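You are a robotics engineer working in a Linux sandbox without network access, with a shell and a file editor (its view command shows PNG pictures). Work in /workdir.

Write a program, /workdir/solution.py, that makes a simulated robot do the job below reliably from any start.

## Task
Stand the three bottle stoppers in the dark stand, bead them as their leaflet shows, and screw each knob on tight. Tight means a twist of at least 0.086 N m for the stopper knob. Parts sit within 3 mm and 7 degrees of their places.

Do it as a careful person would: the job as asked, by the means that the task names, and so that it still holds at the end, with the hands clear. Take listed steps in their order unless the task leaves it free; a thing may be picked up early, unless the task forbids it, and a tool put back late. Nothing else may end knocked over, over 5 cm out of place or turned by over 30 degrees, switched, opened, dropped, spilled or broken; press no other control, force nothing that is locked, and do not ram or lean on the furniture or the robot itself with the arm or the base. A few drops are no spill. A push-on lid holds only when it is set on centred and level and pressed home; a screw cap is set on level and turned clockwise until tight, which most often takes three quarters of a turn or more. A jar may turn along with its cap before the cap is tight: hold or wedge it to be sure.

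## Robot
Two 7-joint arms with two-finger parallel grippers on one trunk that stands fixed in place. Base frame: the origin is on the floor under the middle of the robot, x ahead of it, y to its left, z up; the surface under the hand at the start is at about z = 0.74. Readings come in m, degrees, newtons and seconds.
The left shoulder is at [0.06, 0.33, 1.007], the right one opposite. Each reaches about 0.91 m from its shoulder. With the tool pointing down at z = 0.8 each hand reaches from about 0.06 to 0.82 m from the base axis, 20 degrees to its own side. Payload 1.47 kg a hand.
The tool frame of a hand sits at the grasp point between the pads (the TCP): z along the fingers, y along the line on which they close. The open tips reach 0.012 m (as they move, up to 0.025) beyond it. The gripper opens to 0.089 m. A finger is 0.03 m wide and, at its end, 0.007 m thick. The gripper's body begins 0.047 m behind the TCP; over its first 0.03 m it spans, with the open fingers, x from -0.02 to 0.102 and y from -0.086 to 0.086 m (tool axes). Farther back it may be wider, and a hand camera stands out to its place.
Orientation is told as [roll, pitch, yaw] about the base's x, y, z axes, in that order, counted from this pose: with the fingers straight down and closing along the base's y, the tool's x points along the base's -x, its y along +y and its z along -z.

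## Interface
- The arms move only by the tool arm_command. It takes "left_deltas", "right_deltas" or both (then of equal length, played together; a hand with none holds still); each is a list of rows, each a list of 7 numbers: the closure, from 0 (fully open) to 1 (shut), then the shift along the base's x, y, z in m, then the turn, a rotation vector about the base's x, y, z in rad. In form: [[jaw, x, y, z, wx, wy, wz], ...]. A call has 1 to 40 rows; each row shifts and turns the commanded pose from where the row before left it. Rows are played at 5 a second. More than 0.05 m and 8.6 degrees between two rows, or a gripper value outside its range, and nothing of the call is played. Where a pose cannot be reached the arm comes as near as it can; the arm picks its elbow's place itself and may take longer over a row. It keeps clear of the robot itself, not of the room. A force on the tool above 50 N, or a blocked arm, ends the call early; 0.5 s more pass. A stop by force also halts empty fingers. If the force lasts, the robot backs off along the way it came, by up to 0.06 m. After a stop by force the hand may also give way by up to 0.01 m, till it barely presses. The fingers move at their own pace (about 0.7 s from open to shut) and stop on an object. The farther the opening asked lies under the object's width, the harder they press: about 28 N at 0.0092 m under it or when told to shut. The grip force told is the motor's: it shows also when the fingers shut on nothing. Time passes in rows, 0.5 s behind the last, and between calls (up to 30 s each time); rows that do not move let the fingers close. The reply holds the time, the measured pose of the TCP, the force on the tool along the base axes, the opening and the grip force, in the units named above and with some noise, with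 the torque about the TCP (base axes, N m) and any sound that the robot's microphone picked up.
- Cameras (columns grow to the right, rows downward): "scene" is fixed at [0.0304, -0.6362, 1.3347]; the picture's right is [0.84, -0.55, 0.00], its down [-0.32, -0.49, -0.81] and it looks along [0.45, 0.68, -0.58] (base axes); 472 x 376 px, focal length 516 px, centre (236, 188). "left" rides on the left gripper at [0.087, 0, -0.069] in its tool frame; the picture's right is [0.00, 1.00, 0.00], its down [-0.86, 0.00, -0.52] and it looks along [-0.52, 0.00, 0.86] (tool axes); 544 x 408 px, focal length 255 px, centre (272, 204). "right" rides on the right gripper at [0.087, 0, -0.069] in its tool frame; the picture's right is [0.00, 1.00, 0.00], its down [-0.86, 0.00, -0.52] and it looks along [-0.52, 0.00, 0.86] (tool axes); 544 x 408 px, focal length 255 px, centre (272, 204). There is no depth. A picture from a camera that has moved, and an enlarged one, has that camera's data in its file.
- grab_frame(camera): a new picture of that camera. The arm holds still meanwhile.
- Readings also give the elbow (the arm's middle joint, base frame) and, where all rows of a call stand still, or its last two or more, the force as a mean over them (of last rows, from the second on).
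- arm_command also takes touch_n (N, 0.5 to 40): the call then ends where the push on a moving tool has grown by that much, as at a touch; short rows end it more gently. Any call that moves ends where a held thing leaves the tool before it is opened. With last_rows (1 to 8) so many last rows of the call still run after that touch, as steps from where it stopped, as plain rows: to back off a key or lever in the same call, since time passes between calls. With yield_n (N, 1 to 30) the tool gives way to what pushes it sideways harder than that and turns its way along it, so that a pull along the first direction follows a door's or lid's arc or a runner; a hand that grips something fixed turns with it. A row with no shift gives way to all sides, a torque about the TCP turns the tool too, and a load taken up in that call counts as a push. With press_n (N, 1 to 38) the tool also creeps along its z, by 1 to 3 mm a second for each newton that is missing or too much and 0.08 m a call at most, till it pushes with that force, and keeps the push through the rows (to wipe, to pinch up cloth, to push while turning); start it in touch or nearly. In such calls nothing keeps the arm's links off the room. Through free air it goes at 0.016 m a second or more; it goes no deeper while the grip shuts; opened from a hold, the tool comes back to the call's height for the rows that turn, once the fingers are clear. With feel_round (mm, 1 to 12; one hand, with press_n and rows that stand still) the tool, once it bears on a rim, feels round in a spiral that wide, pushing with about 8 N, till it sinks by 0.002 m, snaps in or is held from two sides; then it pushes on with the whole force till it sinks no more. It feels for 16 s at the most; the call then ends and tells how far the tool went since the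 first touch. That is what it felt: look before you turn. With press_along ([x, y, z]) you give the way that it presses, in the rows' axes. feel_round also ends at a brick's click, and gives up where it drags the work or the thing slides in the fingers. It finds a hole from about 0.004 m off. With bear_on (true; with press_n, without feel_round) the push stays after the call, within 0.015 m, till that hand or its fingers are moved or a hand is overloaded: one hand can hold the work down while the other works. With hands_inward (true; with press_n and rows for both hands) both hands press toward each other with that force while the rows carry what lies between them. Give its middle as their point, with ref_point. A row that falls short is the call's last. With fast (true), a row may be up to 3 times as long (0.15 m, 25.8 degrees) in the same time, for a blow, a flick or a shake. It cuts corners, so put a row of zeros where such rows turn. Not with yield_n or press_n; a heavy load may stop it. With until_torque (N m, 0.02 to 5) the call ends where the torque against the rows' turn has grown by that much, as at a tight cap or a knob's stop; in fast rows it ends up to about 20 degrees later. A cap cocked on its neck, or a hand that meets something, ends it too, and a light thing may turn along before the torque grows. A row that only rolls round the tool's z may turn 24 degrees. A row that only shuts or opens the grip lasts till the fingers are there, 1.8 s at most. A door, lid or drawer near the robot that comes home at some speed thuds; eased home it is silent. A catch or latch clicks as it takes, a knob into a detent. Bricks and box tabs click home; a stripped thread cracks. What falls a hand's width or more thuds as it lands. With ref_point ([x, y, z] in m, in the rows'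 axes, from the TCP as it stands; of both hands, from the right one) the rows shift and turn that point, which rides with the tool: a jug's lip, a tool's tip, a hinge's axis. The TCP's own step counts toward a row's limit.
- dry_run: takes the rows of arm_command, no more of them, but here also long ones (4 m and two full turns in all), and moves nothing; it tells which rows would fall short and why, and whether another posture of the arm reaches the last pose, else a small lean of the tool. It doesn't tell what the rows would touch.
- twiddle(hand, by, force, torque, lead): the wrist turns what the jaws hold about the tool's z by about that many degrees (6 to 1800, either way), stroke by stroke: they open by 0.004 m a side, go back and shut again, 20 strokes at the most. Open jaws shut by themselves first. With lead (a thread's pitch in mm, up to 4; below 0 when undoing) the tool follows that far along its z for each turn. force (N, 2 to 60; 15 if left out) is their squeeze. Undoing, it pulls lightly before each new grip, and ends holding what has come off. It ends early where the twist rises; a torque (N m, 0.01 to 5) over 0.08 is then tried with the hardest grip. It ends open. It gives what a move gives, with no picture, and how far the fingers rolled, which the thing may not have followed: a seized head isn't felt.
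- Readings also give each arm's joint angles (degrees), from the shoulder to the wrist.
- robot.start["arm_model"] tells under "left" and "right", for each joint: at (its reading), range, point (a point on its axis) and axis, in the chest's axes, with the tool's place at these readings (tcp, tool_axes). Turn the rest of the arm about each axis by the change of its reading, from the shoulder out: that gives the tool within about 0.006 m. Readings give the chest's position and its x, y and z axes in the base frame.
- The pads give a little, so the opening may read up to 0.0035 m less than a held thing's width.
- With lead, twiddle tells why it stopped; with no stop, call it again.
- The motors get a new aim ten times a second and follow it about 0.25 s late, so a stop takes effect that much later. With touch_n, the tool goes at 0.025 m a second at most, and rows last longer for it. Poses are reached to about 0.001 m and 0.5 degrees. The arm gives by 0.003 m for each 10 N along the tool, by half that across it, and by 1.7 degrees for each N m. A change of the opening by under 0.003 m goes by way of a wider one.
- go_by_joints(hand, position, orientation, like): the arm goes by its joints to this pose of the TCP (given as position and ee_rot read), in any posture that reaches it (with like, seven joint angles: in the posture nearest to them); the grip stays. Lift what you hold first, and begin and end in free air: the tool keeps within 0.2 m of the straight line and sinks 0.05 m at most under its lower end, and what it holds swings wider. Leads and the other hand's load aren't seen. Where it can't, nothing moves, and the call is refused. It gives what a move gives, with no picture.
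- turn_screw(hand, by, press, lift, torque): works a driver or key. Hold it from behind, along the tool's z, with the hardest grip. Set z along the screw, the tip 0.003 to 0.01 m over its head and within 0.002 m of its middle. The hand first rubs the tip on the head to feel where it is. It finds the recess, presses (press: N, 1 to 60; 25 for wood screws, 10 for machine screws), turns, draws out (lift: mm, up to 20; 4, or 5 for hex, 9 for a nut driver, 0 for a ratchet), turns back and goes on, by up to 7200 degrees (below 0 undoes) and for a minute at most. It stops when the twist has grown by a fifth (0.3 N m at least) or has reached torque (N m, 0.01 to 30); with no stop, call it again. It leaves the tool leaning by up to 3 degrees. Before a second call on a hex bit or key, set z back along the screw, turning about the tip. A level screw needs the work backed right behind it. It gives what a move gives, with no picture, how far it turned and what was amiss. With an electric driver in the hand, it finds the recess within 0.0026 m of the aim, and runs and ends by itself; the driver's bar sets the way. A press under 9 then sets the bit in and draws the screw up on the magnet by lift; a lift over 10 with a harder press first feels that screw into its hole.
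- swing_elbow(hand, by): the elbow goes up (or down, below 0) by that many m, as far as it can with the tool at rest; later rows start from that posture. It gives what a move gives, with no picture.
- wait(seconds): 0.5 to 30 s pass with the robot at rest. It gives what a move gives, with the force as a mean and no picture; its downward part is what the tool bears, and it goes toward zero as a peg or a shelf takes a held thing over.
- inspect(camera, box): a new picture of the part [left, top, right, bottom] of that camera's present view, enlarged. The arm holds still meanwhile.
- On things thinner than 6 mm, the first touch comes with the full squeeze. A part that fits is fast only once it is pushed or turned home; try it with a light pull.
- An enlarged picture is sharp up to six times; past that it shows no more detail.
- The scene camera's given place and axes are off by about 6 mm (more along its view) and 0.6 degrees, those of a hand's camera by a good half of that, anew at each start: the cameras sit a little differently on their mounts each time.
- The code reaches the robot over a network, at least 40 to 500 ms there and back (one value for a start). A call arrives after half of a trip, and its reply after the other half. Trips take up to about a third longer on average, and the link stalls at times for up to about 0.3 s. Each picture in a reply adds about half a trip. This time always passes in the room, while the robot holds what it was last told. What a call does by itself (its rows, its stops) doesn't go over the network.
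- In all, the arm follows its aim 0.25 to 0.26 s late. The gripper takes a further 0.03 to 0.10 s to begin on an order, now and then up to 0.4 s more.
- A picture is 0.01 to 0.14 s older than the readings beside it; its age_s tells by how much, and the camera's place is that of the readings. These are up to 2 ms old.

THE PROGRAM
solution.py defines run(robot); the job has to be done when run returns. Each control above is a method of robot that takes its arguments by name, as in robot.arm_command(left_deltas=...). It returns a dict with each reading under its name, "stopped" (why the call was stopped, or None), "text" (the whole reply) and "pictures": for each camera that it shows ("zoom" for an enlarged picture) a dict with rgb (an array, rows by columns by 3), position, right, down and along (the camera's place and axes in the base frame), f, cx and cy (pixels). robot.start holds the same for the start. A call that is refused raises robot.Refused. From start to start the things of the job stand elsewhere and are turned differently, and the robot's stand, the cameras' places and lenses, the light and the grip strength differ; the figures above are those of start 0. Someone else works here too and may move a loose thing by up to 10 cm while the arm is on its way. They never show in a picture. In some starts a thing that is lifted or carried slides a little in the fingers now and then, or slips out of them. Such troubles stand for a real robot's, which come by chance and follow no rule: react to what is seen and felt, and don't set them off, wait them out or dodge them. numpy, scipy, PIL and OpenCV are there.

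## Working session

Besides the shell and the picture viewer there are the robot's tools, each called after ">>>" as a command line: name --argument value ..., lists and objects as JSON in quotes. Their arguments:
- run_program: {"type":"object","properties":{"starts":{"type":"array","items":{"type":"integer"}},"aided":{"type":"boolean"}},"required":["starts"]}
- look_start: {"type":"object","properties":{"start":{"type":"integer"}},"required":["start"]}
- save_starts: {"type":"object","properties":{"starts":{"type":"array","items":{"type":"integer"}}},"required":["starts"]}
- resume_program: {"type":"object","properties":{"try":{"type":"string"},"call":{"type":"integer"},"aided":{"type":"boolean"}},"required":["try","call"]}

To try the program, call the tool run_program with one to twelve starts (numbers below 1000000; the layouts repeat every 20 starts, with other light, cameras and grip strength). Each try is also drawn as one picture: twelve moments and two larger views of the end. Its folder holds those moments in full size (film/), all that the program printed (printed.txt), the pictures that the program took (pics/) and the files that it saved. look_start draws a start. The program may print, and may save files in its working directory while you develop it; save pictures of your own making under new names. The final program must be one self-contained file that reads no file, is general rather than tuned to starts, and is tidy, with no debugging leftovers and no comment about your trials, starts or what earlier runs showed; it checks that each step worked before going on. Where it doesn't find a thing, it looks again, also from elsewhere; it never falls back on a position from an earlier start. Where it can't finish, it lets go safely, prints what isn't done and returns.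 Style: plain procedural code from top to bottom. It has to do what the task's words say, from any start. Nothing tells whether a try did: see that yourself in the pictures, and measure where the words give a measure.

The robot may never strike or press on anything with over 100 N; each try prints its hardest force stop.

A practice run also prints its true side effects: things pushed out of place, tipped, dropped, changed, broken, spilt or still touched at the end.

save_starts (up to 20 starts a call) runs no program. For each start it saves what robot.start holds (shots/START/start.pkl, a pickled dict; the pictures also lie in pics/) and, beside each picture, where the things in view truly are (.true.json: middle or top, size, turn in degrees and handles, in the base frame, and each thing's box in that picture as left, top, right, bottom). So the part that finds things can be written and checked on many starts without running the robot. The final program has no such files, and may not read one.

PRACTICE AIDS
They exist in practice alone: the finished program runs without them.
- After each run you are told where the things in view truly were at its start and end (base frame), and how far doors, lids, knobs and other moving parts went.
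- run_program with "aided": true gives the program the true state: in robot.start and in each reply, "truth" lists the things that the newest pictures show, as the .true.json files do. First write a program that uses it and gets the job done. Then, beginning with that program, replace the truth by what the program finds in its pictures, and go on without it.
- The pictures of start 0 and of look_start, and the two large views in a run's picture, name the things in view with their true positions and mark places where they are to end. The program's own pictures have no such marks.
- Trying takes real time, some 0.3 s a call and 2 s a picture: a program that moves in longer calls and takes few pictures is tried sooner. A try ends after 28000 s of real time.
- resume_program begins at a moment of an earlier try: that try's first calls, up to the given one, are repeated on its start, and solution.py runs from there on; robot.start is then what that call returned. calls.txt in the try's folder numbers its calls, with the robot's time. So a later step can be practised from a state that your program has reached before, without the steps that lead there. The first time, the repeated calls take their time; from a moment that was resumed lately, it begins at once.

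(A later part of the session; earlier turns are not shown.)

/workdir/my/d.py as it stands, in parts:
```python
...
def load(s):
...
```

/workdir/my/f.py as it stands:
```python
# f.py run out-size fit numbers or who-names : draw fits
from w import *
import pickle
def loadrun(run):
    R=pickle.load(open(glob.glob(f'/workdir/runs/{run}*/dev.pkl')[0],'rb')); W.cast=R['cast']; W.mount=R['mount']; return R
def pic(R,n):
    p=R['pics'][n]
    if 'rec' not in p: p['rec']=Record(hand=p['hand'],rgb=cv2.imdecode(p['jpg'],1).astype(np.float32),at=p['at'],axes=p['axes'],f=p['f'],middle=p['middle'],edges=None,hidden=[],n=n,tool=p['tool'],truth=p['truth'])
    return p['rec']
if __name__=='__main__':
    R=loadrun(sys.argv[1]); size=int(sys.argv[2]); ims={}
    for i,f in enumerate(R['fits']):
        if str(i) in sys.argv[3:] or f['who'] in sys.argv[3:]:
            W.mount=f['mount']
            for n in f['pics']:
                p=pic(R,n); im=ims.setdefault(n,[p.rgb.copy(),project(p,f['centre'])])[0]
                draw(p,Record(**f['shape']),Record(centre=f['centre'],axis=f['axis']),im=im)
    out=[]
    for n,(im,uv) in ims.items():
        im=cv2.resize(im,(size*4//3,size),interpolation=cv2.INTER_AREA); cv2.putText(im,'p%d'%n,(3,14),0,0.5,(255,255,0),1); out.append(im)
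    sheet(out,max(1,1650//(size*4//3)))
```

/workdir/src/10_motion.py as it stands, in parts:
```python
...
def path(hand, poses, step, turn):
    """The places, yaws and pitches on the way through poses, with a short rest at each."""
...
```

>>> run_program --starts '[210,211,212,213,214,215,216,217,218,219]'

```text
start 210: the program ran to its end; ended at 1613 s after 1027 calls; force stops 0; side effects: none; picture: runs/036_start210/film.png
truly, at the start (base frame, m): dark stopper stand middle [0.471, 0.077, 0.766], turned -94.0 degrees; bottle stopper middle [0.615, 0.144, 0.807], turned -90.0 degrees; gold disc bead middle [0.485, 0.244, 0.754], turned -41.0 degrees; blue ball bead middle [0.402, 0.126, 0.75], turned 144.0 degrees; gold disc bead middle [0.646, 0.208, 0.745], turned -43.0 degrees; white ball bead middle [0.338, -0.108, 0.747], turned -171.0 degrees; bottle stopper middle [0.615, 0.092, 0.807], turned -90.0 degrees; white ball bead middle [0.54, 0.085, 0.747], turned -156.0 degrees; orange ball bead middle [0.323, 0.154, 0.753], turned 128.0 degrees; white ball bead middle [0.675, 0.022, 0.747], turned 38.0 degrees; bottle stopper middle [0.615, 0.04, 0.807], turned -90.0 degrees; green ring bead middle [0.687, -0.043, 0.746], turned 154.0 degrees; gold disc bead middle [0.407, 0.066, 0.745], turned 179.0 degrees; red barrel bead middle [0.525, -0.062, 0.76], turned 18.0 degrees; gold disc bead middle [0.418, -0.168, 0.745], turned -52.0 degrees; stopper knob middle [0.33, -0.146, 0.748], turned -85.0 degrees
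truly, at the end (base frame, m): dark stopper stand middle [0.469, 0.077, 0.766], turned -93.0 degrees; bottle stopper middle [0.473, 0.135, 0.807], turned -91.0 degrees; gold disc bead middle [0.467, 0.019, 0.855], turned -35.0 degrees; blue ball bead middle [0.473, 0.135, 0.826], turned 139.0 degrees; gold disc bead middle [0.473, 0.135, 0.811], turned -47.0 degrees; white ball bead middle [0.47, 0.077, 0.813], turned -145.0 degrees; bottle stopper middle [0.469, 0.077, 0.807], turned -93.0 degrees; white ball bead middle [0.47, 0.077, 0.853], turned -157.0 degrees; orange ball bead middle [0.47, 0.077, 0.833], turned 124.0 degrees; white ball bead middle [0.473, 0.136, 0.853], turned 39.0 degrees; bottle stopper middle [0.466, 0.019, 0.807], turned -86.0 degrees; green ring bead middle [0.466, 0.02, 0.812], turned 149.0 degrees; gold disc bead middle [0.473, 0.135, 0.841], turned -22.0 degrees; red barrel bead middle [0.466, 0.019, 0.839], turned 39.0 degrees; gold disc bead middle [0.466, 0.02, 0.823], turned -21.0 degrees; stopper knob middle [0.469, 0.077, 0.868], turned -2.0 degrees
red bead on stopper 3: the red is not where it should be

start 211: the program ran to its end; ended at 1415 s after 1022 calls; force stops 0; side effects: none; picture: runs/036_start211/film.png
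truly, at the start (base frame, m): dark stopper stand middle [0.448, 0.061, 0.766], turned -90.0 degrees; bottle stopper middle [0.575, 0.109, 0.807], turned -89.0 degrees; gold disc bead middle [0.338, 0.066, 0.745], turned 166.0 degrees; blue ball bead middle [0.568, -0.192, 0.75], turned 20.0 degrees; gold disc bead middle [0.281, 0.102, 0.745], turned -92.0 degrees; white ball bead middle [0.552, -0.053, 0.747], turned 168.0 degrees; bottle stopper middle [0.576, 0.057, 0.807], turned -89.0 degrees; white ball bead middle [0.56, 0.204, 0.747], turned 173.0 degrees; orange ball bead middle [0.329, 0.012, 0.753], turned 121.0 degrees; white ball bead middle [0.268, 0.214, 0.747], turned -136.0 degrees; bottle stopper middle [0.577, 0.005, 0.807], turned -89.0 degrees; green ring bead middle [0.578, -0.1, 0.746], turned 132.0 degrees; gold disc bead middle [0.31, 0.267, 0.754], turned 95.0 degrees; red barrel bead middle [0.382, 0.053, 0.751], turned 99.0 degrees; gold disc bead middle [0.446, -0.076, 0.745], turned -161.0 degrees; stopper knob middle [0.336, -0.145, 0.757], turned 77.0 degrees
truly, at the end (base frame, m): dark stopper stand middle [0.447, 0.064, 0.766], turned -90.0 degrees; bottle stopper middle [0.447, 0.122, 0.807], turned -95.0 degrees; gold disc bead middle [0.447, 0.122, 0.841], turned 142.0 degrees; gold disc bead middle [0.447, 0.006, 0.823], turned -85.0 degrees; white ball bead middle [0.446, 0.065, 0.853], turned 156.0 degrees; bottle stopper middle [0.447, 0.064, 0.807], turned -91.0 degrees; white ball bead middle [0.446, 0.064, 0.813], turned 167.0 degrees; orange ball bead middle [0.446, 0.064, 0.833], turned 146.0 degrees; bottle stopper middle [0.447, 0.006, 0.807], turned -86.0 degrees; green ring bead middle [0.447, 0.006, 0.812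], turned 97.0 degrees; gold disc bead middle [0.447, 0.122, 0.811], turned 67.0 degrees; red barrel bead middle [0.447, 0.006, 0.839], turned 111.0 degrees; gold disc bead middle [0.447, 0.006, 0.855], turned -128.0 degrees; stopper knob middle [0.447, 0.122, 0.868], turned 155.0 degrees; stopper knob middle [0.447, 0.006, 0.868], turned 9.0 degrees; pink bead vial middle [0.37, 0.415, 0.763], turned -90.0 degrees

start 212: the program ran to its end; ended at 1761 s after 998 calls; force stops 0; side effects: none; picture: runs/036_start212/film.png
truly, at the start (base frame, m): dark stopper stand middle [0.509, 0.053, 0.766], turned -93.0 degrees; bottle stopper middle [0.641, 0.159, 0.807], turned -88.0 degrees; gold disc bead middle [0.382, 0.019, 0.745], turned 67.0 degrees; blue ball bead middle [0.559, -0.088, 0.75], turned -91.0 degrees; gold disc bead middle [0.32, 0.332, 0.745], turned -93.0 degrees; white ball bead middle [0.427, 0.116, 0.747], turned -39.0 degrees; bottle stopper middle [0.643, 0.107, 0.807], turned -88.0 degrees; white ball bead middle [0.348, 0.266, 0.747], turned 28.0 degrees; orange ball bead middle [0.505, -0.161, 0.762], turned 49.0 degrees; white ball bead middle [0.338, 0.094, 0.747], turned 17.0 degrees; bottle stopper middle [0.644, 0.055, 0.807], turned -88.0 degrees; green ring bead middle [0.318, -0.208, 0.746], turned 98.0 degrees; gold disc bead middle [0.311, 0.133, 0.745], turned 23.0 degrees; red barrel bead middle [0.32, -0.05, 0.751], turned -71.0 degrees; gold disc bead middle [0.389, 0.067, 0.745], turned 126.0 degrees; stopper knob middle [0.317, 0.018, 0.748], turned -149.0 degrees
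truly, at the end (base frame, m): dark stopper stand middle [0.507, 0.053, 0.766], turned -93.0 degrees; bottle stopper middle [0.51, 0.111, 0.807], turned -84.0 degrees; gold disc bead middle [0.51, 0.112, 0.811], turned 55.0 degrees; blue ball bead middle [0.51, 0.111, 0.826], turned -85.0 degrees; gold disc bead middle [0.503, -0.004, 0.855], turned -99.0 degrees; white ball bead middle [0.51, 0.111, 0.853], turned -3.0 degrees; bottle stopper middle [0.507, 0.053, 0.807], turned -89.0 degrees; white ball bead middle [0.507, 0.054, 0.813], turned 38.0 degrees; orange ball bead middle [0.506, 0.054, 0.833], turned 46.0 degrees; white ball bead middle [0.507, 0.054, 0.853], turned 14.0 degrees; bottle stopper middle [0.504, -0.004, 0.807], turned -91.0 degrees; green ring bead middle [0.504, -0.004, 0.812], turned 101.0 degrees; red barrel bead middle [0.504, -0.004, 0.839], turned -77.0 degrees; gold disc bead middle [0.504, -0.004, 0.823], turned 125.0 degrees; stopper knob middle [0.504, -0.004, 0.868], turned -98.0 degrees; stopper knob middle [0.507, 0.053, 0.868], turned 158.0 degrees
knob on stopper 2: the knob is not where it should be

start 213: the program ran to its end; ended at 1870 s after 1038 calls; force stops 0; side effects: none; picture: runs/036_start213/film.png
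truly, at the start (base frame, m): dark stopper stand middle [0.493, 0.033, 0.766], turned -86.0 degrees; bottle stopper middle [0.653, 0.133, 0.807], turned -91.0 degrees; gold disc bead middle [0.587, 0.137, 0.745], turned -105.0 degrees; blue ball bead middle [0.368, -0.018, 0.75], turned -161.0 degrees; gold disc bead middle [0.574, 0.219, 0.754], turned -84.0 degrees; white ball bead middle [0.327, 0.124, 0.747], turned -58.0 degrees; bottle stopper middle [0.652, 0.081, 0.807], turned -91.0 degrees; white ball bead middle [0.651, 0.255, 0.747], turned 90.0 degrees; orange ball bead middle [0.309, -0.026, 0.753], turned 131.0 degrees; white ball bead middle [0.627, 0.296, 0.747], turned -27.0 degrees; bottle stopper middle [0.651, 0.029, 0.807], turned -91.0 degrees; green ring bead middle [0.646, -0.121, 0.746], turned 17.0 degrees; gold disc bead middle [0.514, 0.356, 0.745], turned 178.0 degrees; red barrel bead middle [0.449, -0.21, 0.751], turned -16.0 degrees; gold disc bead middle [0.578, -0.236, 0.745], turned -28.0 degrees; stopper knob middle [0.64, -0.211, 0.748], turned 139.0 degrees
truly, at the end (base frame, m): dark stopper stand middle [0.491, 0.033, 0.766], turned -87.0 degrees; bottle stopper middle [0.488, 0.091, 0.807], turned -93.0 degrees; gold disc bead middle [0.488, 0.09, 0.811], turned -144.0 degrees; blue ball bead middle [0.488, 0.09, 0.826], turned -160.0 degrees; gold disc bead middle [0.494, -0.025, 0.823], turned -76.0 degrees; white ball bead middle [0.488, 0.09, 0.853], turned -66.0 degrees; bottle stopper middle [0.491, 0.032, 0.807], turned -99.0 degrees; white ball bead middle [0.492, 0.032, 0.853], turned 84.0 degrees; orange ball bead middle [0.491, 0.032, 0.833], turned 148.0 degrees; white ball bead middle [0.492, 0.032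, 0.813], turned -41.0 degrees; bottle stopper middle [0.495, -0.025, 0.807], turned -91.0 degrees; green ring bead middle [0.494, -0.026, 0.812], turned -15.0 degrees; gold disc bead middle [0.494, -0.025, 0.855], turned 179.0 degrees; red barrel bead middle [0.494, -0.025, 0.839], turned -59.0 degrees; gold disc bead middle [0.488, 0.09, 0.841], turned -27.0 degrees; stopper knob middle [0.488, 0.091, 0.868], turned -137.0 degrees

start 214: the program ran to its end; ended at 1855 s after 1082 calls; force stops 0; side effects: none; picture: runs/036_start214/film.png
truly, at the start (base frame, m): dark stopper stand middle [0.394, 0.076, 0.766], turned -80.0 degrees; bottle stopper middle [0.535, 0.153, 0.807], turned -101.0 degrees; gold disc bead middle [0.423, 0.263, 0.754], turned 55.0 degrees; blue ball bead middle [0.235, -0.119, 0.75], turned 46.0 degrees; gold disc bead middle [0.312, 0.077, 0.745], turned -93.0 degrees; white ball bead middle [0.502, -0.173, 0.747], turned 146.0 degrees; bottle stopper middle [0.525, 0.102, 0.807], turned -101.0 degrees; white ball bead middle [0.37, 0.381, 0.747], turned -159.0 degrees; orange ball bead middle [0.315, -0.042, 0.762], turned 164.0 degrees; white ball bead middle [0.579, 0.217, 0.747], turned 152.0 degrees; bottle stopper middle [0.515, 0.051, 0.807], turned -101.0 degrees; green ring bead middle [0.384, -0.049, 0.755], turned 63.0 degrees; gold disc bead middle [0.539, -0.084, 0.745], turned -27.0 degrees; red barrel bead middle [0.235, -0.17, 0.751], turned 146.0 degrees; gold disc bead middle [0.216, 0.038, 0.745], turned -143.0 degrees; stopper knob middle [0.273, 0.135, 0.748], turned -144.0 degrees
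truly, at the end (base frame, m): dark stopper stand middle [0.392, 0.075, 0.766], turned -80.0 degrees; bottle stopper middle [0.381, 0.132, 0.807], turned -110.0 degrees; gold disc bead middle [0.381, 0.131, 0.841], turned 40.0 degrees; blue ball bead middle [0.382, 0.131, 0.826], turned 42.0 degrees; gold disc bead middle [0.402, 0.018, 0.823], turned -102.0 degrees; white ball bead middle [0.392, 0.075, 0.813], turned -175.0 degrees; bottle stopper middle [0.392, 0.075, 0.807], turned -101.0 degrees; white ball bead middle [0.381, 0.131, 0.853], turned -167.0 degrees; orange ball bead middle [0.392, 0.075, 0.833], turned 171.0 degrees; white ball bead middle [0.392, 0.075, 0.853], turned 142.0 degrees; bottle stopper middle [0.402, 0.018, 0.807], turned 175.0 degrees; green ring bead middle [0.402, 0.018, 0.812], turned 62.0 degrees; gold disc bead middle [0.381, 0.132, 0.811], turned -61.0 degrees; red barrel bead middle [0.402, 0.018, 0.839], turned 143.0 degrees; gold disc bead middle [0.402, 0.018, 0.855], turned -147.0 degrees; stopper knob middle [0.392, 0.075, 0.868], turned -88.0 degrees
standing stopper 3: it slipped out of the fingers

start 215: the program ran to its end; ended at 1565 s after 975 calls; force stops 0; side effects: none; picture: runs/036_start215/film.png
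truly, at the start (base frame, m): dark stopper stand middle [0.435, -0.046, 0.766], turned 89.0 degrees; bottle stopper middle [0.574, -0.002, 0.807], turned -99.0 degrees; gold disc bead middle [0.414, 0.231, 0.745], turned 77.0 degrees; blue ball bead middle [0.298, -0.01, 0.75], turned 157.0 degrees; gold disc bead middle [0.498, -0.081, 0.745], turned -143.0 degrees; white ball bead middle [0.507, -0.263, 0.756], turned -149.0 degrees; bottle stopper middle [0.566, -0.054, 0.807], turned -99.0 degrees; white ball bead middle [0.423, -0.169, 0.747], turned 25.0 degrees; orange ball bead middle [0.367, -0.006, 0.753], turned 93.0 degrees; white ball bead middle [0.564, 0.062, 0.747], turned -158.0 degrees; bottle stopper middle [0.558, -0.105, 0.807], turned -99.0 degrees; green ring bead middle [0.278, -0.059, 0.746], turned 83.0 degrees; gold disc bead middle [0.309, 0.2, 0.745], turned 139.0 degrees; red barrel bead middle [0.362, -0.078, 0.751], turned 68.0 degrees; gold disc bead middle [0.577, -0.319, 0.745], turned 148.0 degrees; stopper knob middle [0.485, -0.168, 0.748], turned -146.0 degrees
truly, at the end (base frame, m): dark stopper stand middle [0.434, -0.047, 0.766], turned 89.0 degrees; bottle stopper middle [0.434, 0.01, 0.807], turned -99.0 degrees; gold disc bead middle [0.434, 0.01, 0.841], turned 79.0 degrees; blue ball bead middle [0.434, 0.011, 0.826], turned 162.0 degrees; gold disc bead middle [0.432, -0.104, 0.823], turned -145.0 degrees; bottle stopper middle [0.433, -0.047, 0.807], turned -101.0 degrees; white ball bead middle [0.433, -0.048, 0.813], turned 46.0 degrees; orange ball bead middle [0.433, -0.047, 0.833], turned 93.0 degrees; white ball bead middle [0.433, -0.048, 0.853], turned 154.0 degrees; bottle stopper middle [0.432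, -0.104, 0.807], turned -97.0 degrees; green ring bead middle [0.433, -0.104, 0.812], turned 90.0 degrees; gold disc bead middle [0.432, -0.105, 0.855], turned 144.0 degrees; red barrel bead middle [0.432, -0.104, 0.839], turned 70.0 degrees; stopper knob middle [0.432, -0.104, 0.868], turned -161.0 degrees; stopper knob middle [0.433, -0.047, 0.868], turned 120.0 degrees; stopper knob middle [0.434, 0.01, 0.868], turned -101.0 degrees

start 216: the program ran to its end; ended at 1582 s after 1063 calls; force stops 0; side effects: none; picture: runs/036_start216/film.png
truly, at the start (base frame, m): dark stopper stand middle [0.357, 0.129, 0.766], turned 11.0 degrees; bottle stopper middle [0.509, 0.133, 0.807], turned -90.0 degrees; gold disc bead middle [0.324, 0.045, 0.745], turned 110.0 degrees; blue ball bead middle [0.214, -0.147, 0.75], turned -23.0 degrees; gold disc bead middle [0.322, 0.281, 0.754], turned 68.0 degrees; white ball bead middle [0.283, 0.043, 0.747], turned -162.0 degrees; bottle stopper middle [0.51, 0.081, 0.807], turned -90.0 degrees; white ball bead middle [0.228, 0.201, 0.747], turned 33.0 degrees; orange ball bead middle [0.431, -0.13, 0.762], turned 7.0 degrees; white ball bead middle [0.414, 0.368, 0.747], turned -82.0 degrees; bottle stopper middle [0.51, 0.029, 0.807], turned -90.0 degrees; green ring bead middle [0.37, -0.132, 0.755], turned 179.0 degrees; gold disc bead middle [0.573, 0.162, 0.745], turned 7.0 degrees; red barrel bead middle [0.209, 0.044, 0.751], turned 157.0 degrees; gold disc bead middle [0.387, -0.022, 0.745], turned -29.0 degrees; stopper knob middle [0.367, 0.023, 0.748], turned 39.0 degrees
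truly, at the end (base frame, m): dark stopper stand middle [0.356, 0.129, 0.766], turned 11.0 degrees; bottle stopper middle [0.413, 0.141, 0.807], turned -92.0 degrees; gold disc bead middle [0.299, 0.118, 0.823], turned 91.0 degrees; gold disc bead middle [0.413, 0.14, 0.841], turned 103.0 degrees; white ball bead middle [0.356, 0.128, 0.813], turned 178.0 degrees; bottle stopper middle [0.356, 0.129, 0.807], turned -96.0 degrees; white ball bead middle [0.413, 0.141, 0.853], turned 30.0 degrees; orange ball bead middle [0.356, 0.129, 0.833], turned -41.0 degrees; white ball bead middle [0.356, 0.128, 0.853], turned -86.0 degrees; bottle stopper middle [0.299, 0.118, 0.807], turned -95.0 degrees; green ring bead middle [0.299, 0.118, 0.812], turned 168.0 degrees; gold disc bead middle [0.298, 0.118, 0.855], turned 4.0 degrees; red barrel bead middle [0.299, 0.118, 0.839], turned 150.0 degrees; gold disc bead middle [0.413, 0.14, 0.811], turned -38.0 degrees; stopper knob middle [0.299, 0.118, 0.868], turned -141.0 degrees; stopper knob middle [0.356, 0.129, 0.868], turned 66.0 degrees
green bead on stopper 3: the green is not where it should be

start 217: the program ran to its end; ended at 1987 s after 1079 calls; force stops 0; side effects: none; picture: runs/036_start217/film.png
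truly, at the start (base frame, m): dark stopper stand middle [0.457, -0.027, 0.766], turned -89.0 degrees; bottle stopper middle [0.6, 0.052, 0.807], turned -92.0 degrees; gold disc bead middle [0.564, 0.116, 0.745], turned -33.0 degrees; blue ball bead middle [0.449, -0.178, 0.759], turned 37.0 degrees; gold disc bead middle [0.563, 0.243, 0.745], turned -88.0 degrees; white ball bead middle [0.389, -0.061, 0.747], turned -128.0 degrees; bottle stopper middle [0.598, 0.0, 0.807], turned -92.0 degrees; white ball bead middle [0.381, 0.018, 0.747], turned -2.0 degrees; orange ball bead middle [0.291, -0.086, 0.753], turned 69.0 degrees; white ball bead middle [0.347, -0.024, 0.747], turned 122.0 degrees; bottle stopper middle [0.596, -0.052, 0.807], turned -92.0 degrees; green ring bead middle [0.525, -0.082, 0.746], turned -180.0 degrees; gold disc bead middle [0.366, 0.074, 0.745], turned 96.0 degrees; red barrel bead middle [0.3, -0.271, 0.751], turned -131.0 degrees; gold disc bead middle [0.371, -0.278, 0.745], turned 122.0 degrees; stopper knob middle [0.438, -0.256, 0.749], turned -10.0 degrees
truly, at the end (base frame, m): dark stopper stand middle [0.454, -0.028, 0.766], turned -88.0 degrees; bottle stopper middle [0.453, 0.03, 0.807], turned -94.0 degrees; gold disc bead middle [0.456, -0.086, 0.855], turned -18.0 degrees; blue ball bead middle [0.453, 0.03, 0.826], turned 33.0 degrees; gold disc bead middle [0.456, -0.086, 0.823], turned -94.0 degrees; bottle stopper middle [0.454, -0.028, 0.807], turned -90.0 degrees; white ball bead middle [0.455, -0.028, 0.813], turned -15.0 degrees; orange ball bead middle [0.455, -0.028, 0.833], turned 113.0 degrees; bottle stopper middle [0.456, -0.086, 0.807], turned -90.0 degrees; green ring bead middle [0.456, -0.086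, 0.812], turned 178.0 degrees; gold disc bead middle [0.453, 0.03, 0.811], turned 94.0 degrees; red barrel bead middle [0.456, -0.086, 0.839], turned -131.0 degrees; stopper knob middle [0.456, -0.086, 0.868], turned -154.0 degrees; stopper knob middle [0.453, 0.03, 0.868], turned 155.0 degrees; stopper knob middle [0.454, -0.028, 0.868], turned -46.0 degrees; yellow cloth middle [0.348, -0.454, 0.756]

start 218: the program ran to its end; ended at 1533 s after 1053 calls; force stops 0; side effects: none; picture: runs/036_start218/film.png
truly, at the start (base frame, m): dark stopper stand middle [0.506, 0.09, 0.766], turned 80.0 degrees; bottle stopper middle [0.61, 0.156, 0.807], turned -97.0 degrees; gold disc bead middle [0.367, 0.294, 0.745], turned 178.0 degrees; blue ball bead middle [0.474, -0.172, 0.75], turned 169.0 degrees; white ball bead middle [0.343, 0.124, 0.747], turned -50.0 degrees; bottle stopper middle [0.604, 0.104, 0.807], turned -97.0 degrees; white ball bead middle [0.674, 0.216, 0.747], turned 12.0 degrees; orange ball bead middle [0.42, 0.126, 0.753], turned 5.0 degrees; white ball bead middle [0.314, 0.237, 0.747], turned 57.0 degrees; bottle stopper middle [0.597, 0.053, 0.807], turned -97.0 degrees; green ring bead middle [0.652, -0.123, 0.746], turned -135.0 degrees; gold disc bead middle [0.334, 0.382, 0.745], turned 3.0 degrees; red barrel bead middle [0.334, 0.068, 0.751], turned 96.0 degrees; gold disc bead middle [0.368, -0.182, 0.745], turned -161.0 degrees; stopper knob middle [0.627, -0.042, 0.748], turned -107.0 degrees; stopper knob middle [0.528, 0.236, 0.757], turned -174.0 degrees
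truly, at the end (base frame, m): dark stopper stand middle [0.504, 0.089, 0.766], turned 80.0 degrees; bottle stopper middle [0.514, 0.146, 0.807], turned -104.0 degrees; gold disc bead middle [0.514, 0.146, 0.811], turned -112.0 degrees; blue ball bead middle [0.514, 0.146, 0.826], turned 167.0 degrees; gold disc bead middle [0.494, 0.032, 0.855], turned 22.0 degrees; white ball bead middle [0.504, 0.09, 0.813], turned -33.0 degrees; bottle stopper middle [0.504, 0.089, 0.807], turned -97.0 degrees; white ball bead middle [0.514, 0.146, 0.853], turned 21.0 degrees; orange ball bead middle [0.504, 0.09, 0.833], turned 45.0 degrees; white ball bead middle [0.504, 0.089, 0.853], turned 58.0 degrees; bottle stopper middle [0.494, 0.032, 0.807], turned -106.0 degrees; green ring bead middle [0.494, 0.032, 0.812], turned -90.0 degrees; gold disc bead middle [0.514, 0.146, 0.841], turned 45.0 degrees; red barrel bead middle [0.494, 0.031, 0.839], turned 91.0 degrees; gold disc bead middle [0.494, 0.031, 0.823], turned -170.0 degrees; stopper knob middle [0.494, 0.032, 0.868], turned -135.0 degrees
gold bead on stopper 1: the gold is not where it should be

start 219: the program ran to its end; ended at 1583 s after 1141 calls; force stops 0; side effects: none; picture: runs/036_start219/film.png
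truly, at the start (base frame, m): dark stopper stand middle [0.452, -0.042, 0.766], turned -96.0 degrees; bottle stopper middle [0.579, -0.009, 0.807], turned -94.0 degrees; gold disc bead middle [0.566, 0.223, 0.745], turned 121.0 degrees; blue ball bead middle [0.451, -0.317, 0.75], turned 172.0 degrees; gold disc bead middle [0.655, 0.059, 0.745], turned -106.0 degrees; white ball bead middle [0.358, -0.312, 0.747], turned 3.0 degrees; bottle stopper middle [0.575, -0.061, 0.807], turned -94.0 degrees; white ball bead middle [0.331, 0.026, 0.747], turned -94.0 degrees; orange ball bead middle [0.336, -0.235, 0.753], turned -17.0 degrees; white ball bead middle [0.382, 0.032, 0.747], turned -160.0 degrees; bottle stopper middle [0.571, -0.113, 0.807], turned -94.0 degrees; green ring bead middle [0.323, -0.132, 0.746], turned 59.0 degrees; gold disc bead middle [0.496, 0.251, 0.745], turned -72.0 degrees; red barrel bead middle [0.339, -0.055, 0.751], turned 28.0 degrees; gold disc bead middle [0.563, -0.261, 0.754], turned 85.0 degrees; stopper knob middle [0.47, -0.164, 0.748], turned 70.0 degrees
truly, at the end (base frame, m): dark stopper stand middle [0.45, -0.041, 0.766], turned -96.0 degrees; bottle stopper middle [0.457, 0.017, 0.807], turned -100.0 degrees; gold disc bead middle [0.456, 0.017, 0.811], turned 118.0 degrees; gold disc bead middle [0.445, -0.098, 0.823], turned -148.0 degrees; bottle stopper middle [0.451, -0.041, 0.807], turned -99.0 degrees; white ball bead middle [0.457, 0.017, 0.853], turned -96.0 degrees; orange ball bead middle [0.45, -0.041, 0.833], turned -10.0 degrees; white ball bead middle [0.451, -0.041, 0.813], turned -162.0 degrees; bottle stopper middle [0.445, -0.098, 0.807], turned -109.0 degrees; green ring bead middle [0.445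, -0.098, 0.812], turned 60.0 degrees; gold disc bead middle [0.457, 0.017, 0.841], turned -74.0 degrees; red barrel bead middle [0.445, -0.098, 0.839], turned 9.0 degrees; gold disc bead middle [0.445, -0.098, 0.855], turned 74.0 degrees; stopper knob middle [0.457, 0.017, 0.868], turned -51.0 degrees; stopper knob middle [0.445, -0.098, 0.868], turned 144.0 degrees; vial stopper middle [0.345, 0.4, 0.748], turned 90.0 degrees
green bead on stopper 3: the fingers did not get hold of it
```

```bash
cd /workdir; ls runs/036_start219/pics | head -8; ls runs/036_start219/pics | wc -l; ls runs/036_start219/pics | tail -4; grep -c inspect runs/036_start219/calls.txt; cat runs/036_start219/pics/$(ls runs/036_start219/pics | grep json | tail -1) | head -c 700
```

```text
000_left.json
000_left.png
000_right.json
000_right.png
000_scene.json
000_scene.png
005_zoom.json
005_zoom.png
272
953_zoom.json
953_zoom.png
956_zoom.json
956_zoom.png
133
{"position": [0.3838, -0.0282, 0.9879], "right": [0.145, 0.9894, 0.0041], "down": [0.8466, -0.1263, 0.517], "along": [0.5121, -0.0715, -0.8559], "f": 990.5, "cx": 287.5, "cy": 229.3, "age_s": 0.034}
```

```bash
cd /workdir; cat > my/ends.py <<'E'
import sys,glob,os,re
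from PIL import Image, ImageDraw
runs=sorted(glob.glob('/workdir/runs/'+sys.argv[1]+'*'))
S=(300,225); o=Image.new('RGB',(6*S[0],(len(runs)+1)//2*S[1]))
for k,r in enumerate(runs):
    pics=sorted(glob.glob(r+'/pics/*_zoom.png'),key=lambda p:int(os.path.basename(p).split('_')[0]))
    calls=[l.split()[3] for l in open(r+'/calls.txt')]
    n=0; run=0; marks=[]
    for c in calls:
        if c=='inspect':
            marks.append((run,n)); n+=1; run=0
        elif c=='arm_command': run+=1
    ends=sorted(i+1 for _,i in sorted(m for m in marks if m[1]>n-60)[-3:])
    for j,i in enumerate(ends):
        im=Image.open(pics[i]).convert('RGB').resize(S,Image.LANCZOS); ImageDraw.Draw(im).text((3,3),r[-3:]+' #%d'%(j+1),fill='yellow')
        o.paste(im,((k%2*3+j)*S[0],k//2*S[1]))
o.save('/workdir/my/a.png')
E
python my/ends.py 036
```

```text
(no output)
```

View /workdir/my/a.png

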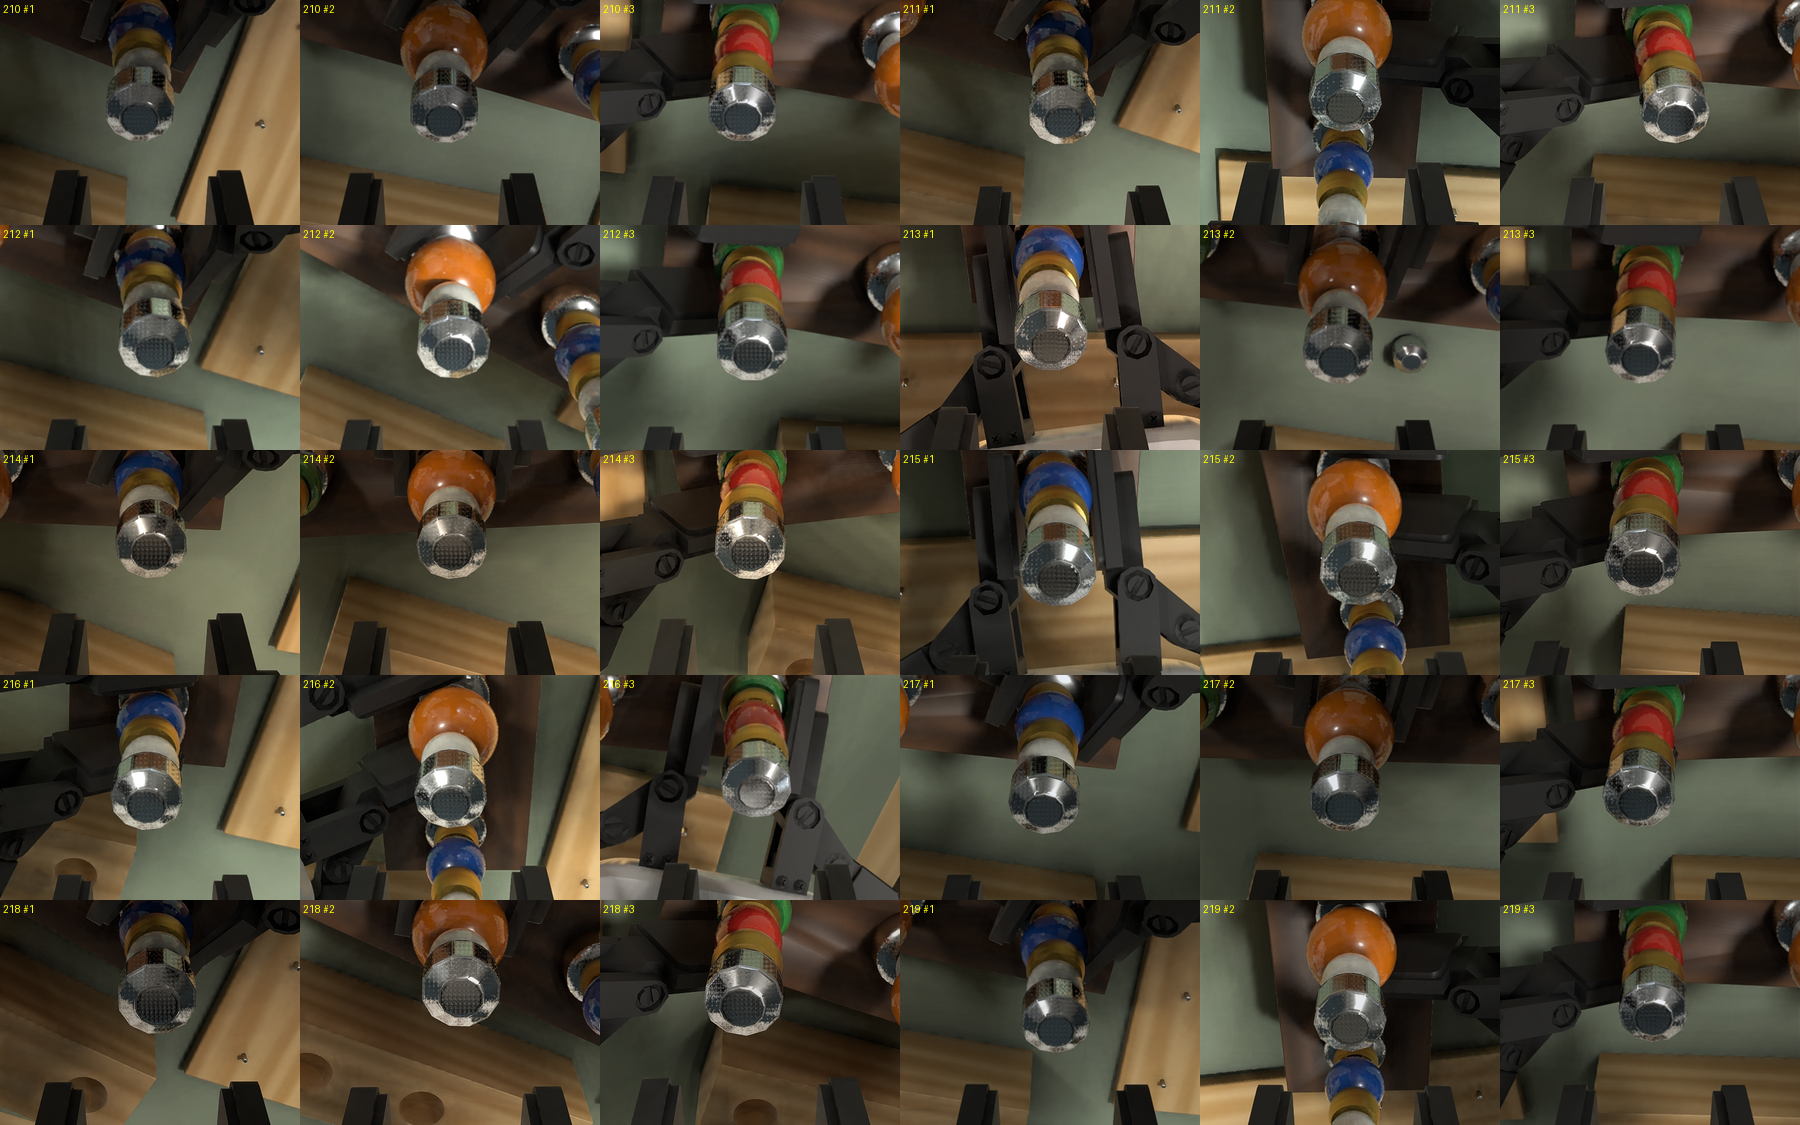

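```bash
cd /workdir; cat > my/seq.py <<'E'
import sys,glob,os
from PIL import Image, ImageDraw
items=[]
for a in sys.argv[1:]:
    r,lo,hi=a.split(':')
    pics=sorted(glob.glob(f'/workdir/runs/{r}/pics/*_zoom.png'),key=lambda p:int(os.path.basename(p).split('_')[0]))
    items+=[(r[-3:]+' %d '%i+os.path.basename(pics[i])[:-9],pics[i]) for i in range(int(lo),int(hi))]
S=(256,192); C=7; o=Image.new('RGB',(C*S[0],(len(items)+C-1)//C*S[1]))
for k,(t,p) in enumerate(items):
    im=Image.open(p).convert('RGB').resize(S,Image.LANCZOS); ImageDraw.Draw(im).text((3,3),t,fill='yellow'); o.paste(im,(k%C*S[0],k//C*S[1]))
o.save('/workdir/my/a.png')
E
python - <<'E'
import glob,os,json
for r in sorted(glob.glob('runs/036*')):
    js=sorted(glob.glob(r+'/pics/*_zoom.json'),key=lambda p:int(os.path.basename(p).split('_')[0]))
    print(r,[i for i,j in enumerate(js) if json.load(open(j))['position'][2]>1.12 and i>7])
E
ls -la runs/032_start16[0-5]/ | grep -E "pkl|log"; cat my/n7.py my/inj1.py
```

```text
runs/036_start210 [71, 72, 73, 74, 75, 76, 77, 78]
runs/036_start211 []
runs/036_start212 [95, 96, 97, 98, 99, 100, 101, 102]
runs/036_start213 []
runs/036_start214 [26, 27, 28, 29, 30, 31, 32, 33]
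runs/036_start215 []
runs/036_start216 [41, 42, 43, 44, 45, 46, 47, 48]
runs/036_start217 []
runs/036_start218 [31, 32, 33, 34, 35, 36, 37, 38]
runs/036_start219 [41, 42, 43, 44, 45, 46, 47, 48]
-rw-r--r--   1 agent agent 33824616 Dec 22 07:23 dev.pkl
-rw-r--r--   1 agent agent     5709 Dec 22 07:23 log.txt
-rw-r--r--   1 agent agent   15417 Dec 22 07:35 log.txt
-rw-r--r--   1 agent agent 32650566 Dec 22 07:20 dev.pkl
-rw-r--r--   1 agent agent     6001 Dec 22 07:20 log.txt
-rw-r--r--   1 agent agent   28426 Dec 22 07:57 log.txt
-rw-r--r--   1 agent agent   14983 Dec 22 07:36 log.txt
-rw-r--r--   1 agent agent 29947596 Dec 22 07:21 dev.pkl
-rw-r--r--   1 agent agent     5480 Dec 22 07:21 log.txt
from f import *
ref=pickle.load(open('fallen.pkl','rb'))
W.shoulder={'left':np.array([0.06,0.33,1.007]),'right':np.array([0.06,-0.33,1.007])}
W.arm={h:Record(held=None) for h in HANDS}; W.failures=1
for r in (181,182,183,187,189,195):
    R=loadrun('031_start%d'%r); ps=[pic(R,i) for i in range(22,30)]
    W.stand, W.holder = Record(**vars(STAND), yaw=90), Record(**vars(HOLDER), yaw=90)
    W.stoppers=[Record(kind="stopper", number=n, axis=UP, beads=[], placed=False, capped=False) for n in (1,2)]
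    survey(ps)
    mine={k:v for k,v in ref.items() if k[0]==r}
    W.things=[t for t in W.things if t.kind=='stopper' or all(np.linalg.norm(np.cross(t.centre-c,a))>0.025 or abs((t.centre-c)@a)>0.07 for c,a,_ in mine.values())]
    map_room()
    for k,(c,a,_) in mine.items():
        res=[]
        for turn in (0,180):
            for p in range(-60,61,10):
                ok=[]
                for along,aside in itertools.product((0.031,0.043),(0,0.008,-0.008)):
                    yaw=np.array([bearing(a)+turn]); fr=axes(yaw,np.array([p])); place=c+along*a-fr@[aside,0,0.015]
                    cl=clearance(hand_balls(0,0.014),place,fr)[0]; st=min(strain(h,place+0.06*UP,yaw,np.array([p]))[0] for h in HANDS)
                    ok.append(cl>0.001 and np.isfinite(st))
                ih=a@fr[0]; sink=np.degrees(np.arctan2(ih[0],-ih[2]))
                if any(ok) and abs(sink)<70: res.append('%d>%d%s'%(p,sink,'' if ok[0] else '*'))
        print(k,'lean %d bearing %d'%(lean('stopper',a),bearing(a)),' '.join(res))
ONLY = ['finding', 'standing', 'blue', 'orange', 'green', 'red b']
_DONE = set()
def _rng(): return np.random.default_rng(int(W.now['time'] * 1000) + int(W.stand.centre[0] * 1e5))
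_grip0, _sink0, _over0, _attempt2 = grip, sink_stopper, over_rod, attempt
def grip(hand, thing, width, point, spot, lift):
    if thing.kind == 'stopper' and thing.number == 0 and 'slide' not in _DONE:
        _DONE.add('slide'); rng = _rng(); arm = W.arm[hand]; slide = rng.uniform(0.01, 0.03); swing = rng.uniform(-30, 15)
        L('INJECT slide %.3f swing %d' % (slide, swing)); yaw, pitch = arm.yaw, arm.pitch
        p = arm.place + arm.axes @ point + slide * UP
        go(hand, (p - axes(yaw, pitch + swing) @ point, yaw, pitch + swing))
        _grip0(hand, thing, width, point, spot + slide * UP, lift); shift(hand, 0.02 * UP)
        arm.held.axis = UP @ axes(yaw, pitch); arm.held.centre = point - 0.031 * arm.held.axis
        return
    return _grip0(hand, thing, width, point, spot, lift)
def sink_stopper(hand, block):
    arm = W.arm[hand]; stopper = arm.held.thing
    if stopper.number == 0 or stopper.number in _DONE: return _sink0(hand, block)
    _DONE.add(stopper.number); rng = _rng()
    way = (seat(W.stand, stopper.number) - stopper.centre) * [1, 1, 0]
    part = rng.uniform(0.15, 0.95); n = max(2, int(np.linalg.norm(way) / 0.04) + 1); k = max(1, round(part * n * 2))
    arm.held = None; arm.jaw = 0.8
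    play(hand, [[1, *(way / n / 2), 0, 0, 0]] * (k - 1) + [[0.8, *(way / n / 2), 0, 0, 0]]); shift(hand, 0.05 * UP)
    raise Trouble('INJECT drop')
def over_rod(hand, stopper, wish=None):
    arm = W.arm[hand]; held = arm.held; kind = held.thing.kind
    if kind in _DONE: return _over0(hand, stopper, wish)
    _DONE.add(kind); rng = _rng()
    if kind in ('orange', 'red'):
        _over0(hand, stopper, wish); shift(hand, rng.uniform(0.003, 0.02) * heading(rng.uniform(0, 360)) + 0.005 * UP)
        set_fingers(hand, 0.04); raise Trouble('INJECT bead drop')
    block = W.stand if kind == 'green' else W.holder
    spot = block.centre + rng.choice([-0.5, 0.5]) * block.spacing * heading(block.yaw) + rng.choice([-1, 1]) * block.width * 0.28 * heading(block.yaw + 90)
    spot[2] = block.top + SHAPE[kind].height / 2 + 0.003
    map_room(); yaws = np.arange(0, 360, 10); fr = axes(yaws, arm.pitch); pl = spot - fr @ held.centre
    go_to_best(hand, crowding(clearance(hand_balls(held.width, held.width + 0.01), pl, fr), 0.015), pl, yaws, arm.pitch, -0.03 * UP)
    shift(hand, -0.03 * UP, 0.004, touch_n=3); let_go(hand, 0.04); raise Trouble('INJECT on top')
def attempt(name, step, *a):
    r = _attempt2(name, step, *a)
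    if not r: print('FAILED', name)
    return r or name.startswith(('blue', 'orange', 'green', 'red b', 'standing stopper 3'))
```

```bash
cd /workdir; python my/seq.py 036_start210:68:71 036_start212:92:95 036_start216:38:41 036_start218:28:31 036_start214:24:26 036_start214:34:41 036_start219:38:41 036_start219:52:63
```

```text
(no output)
```

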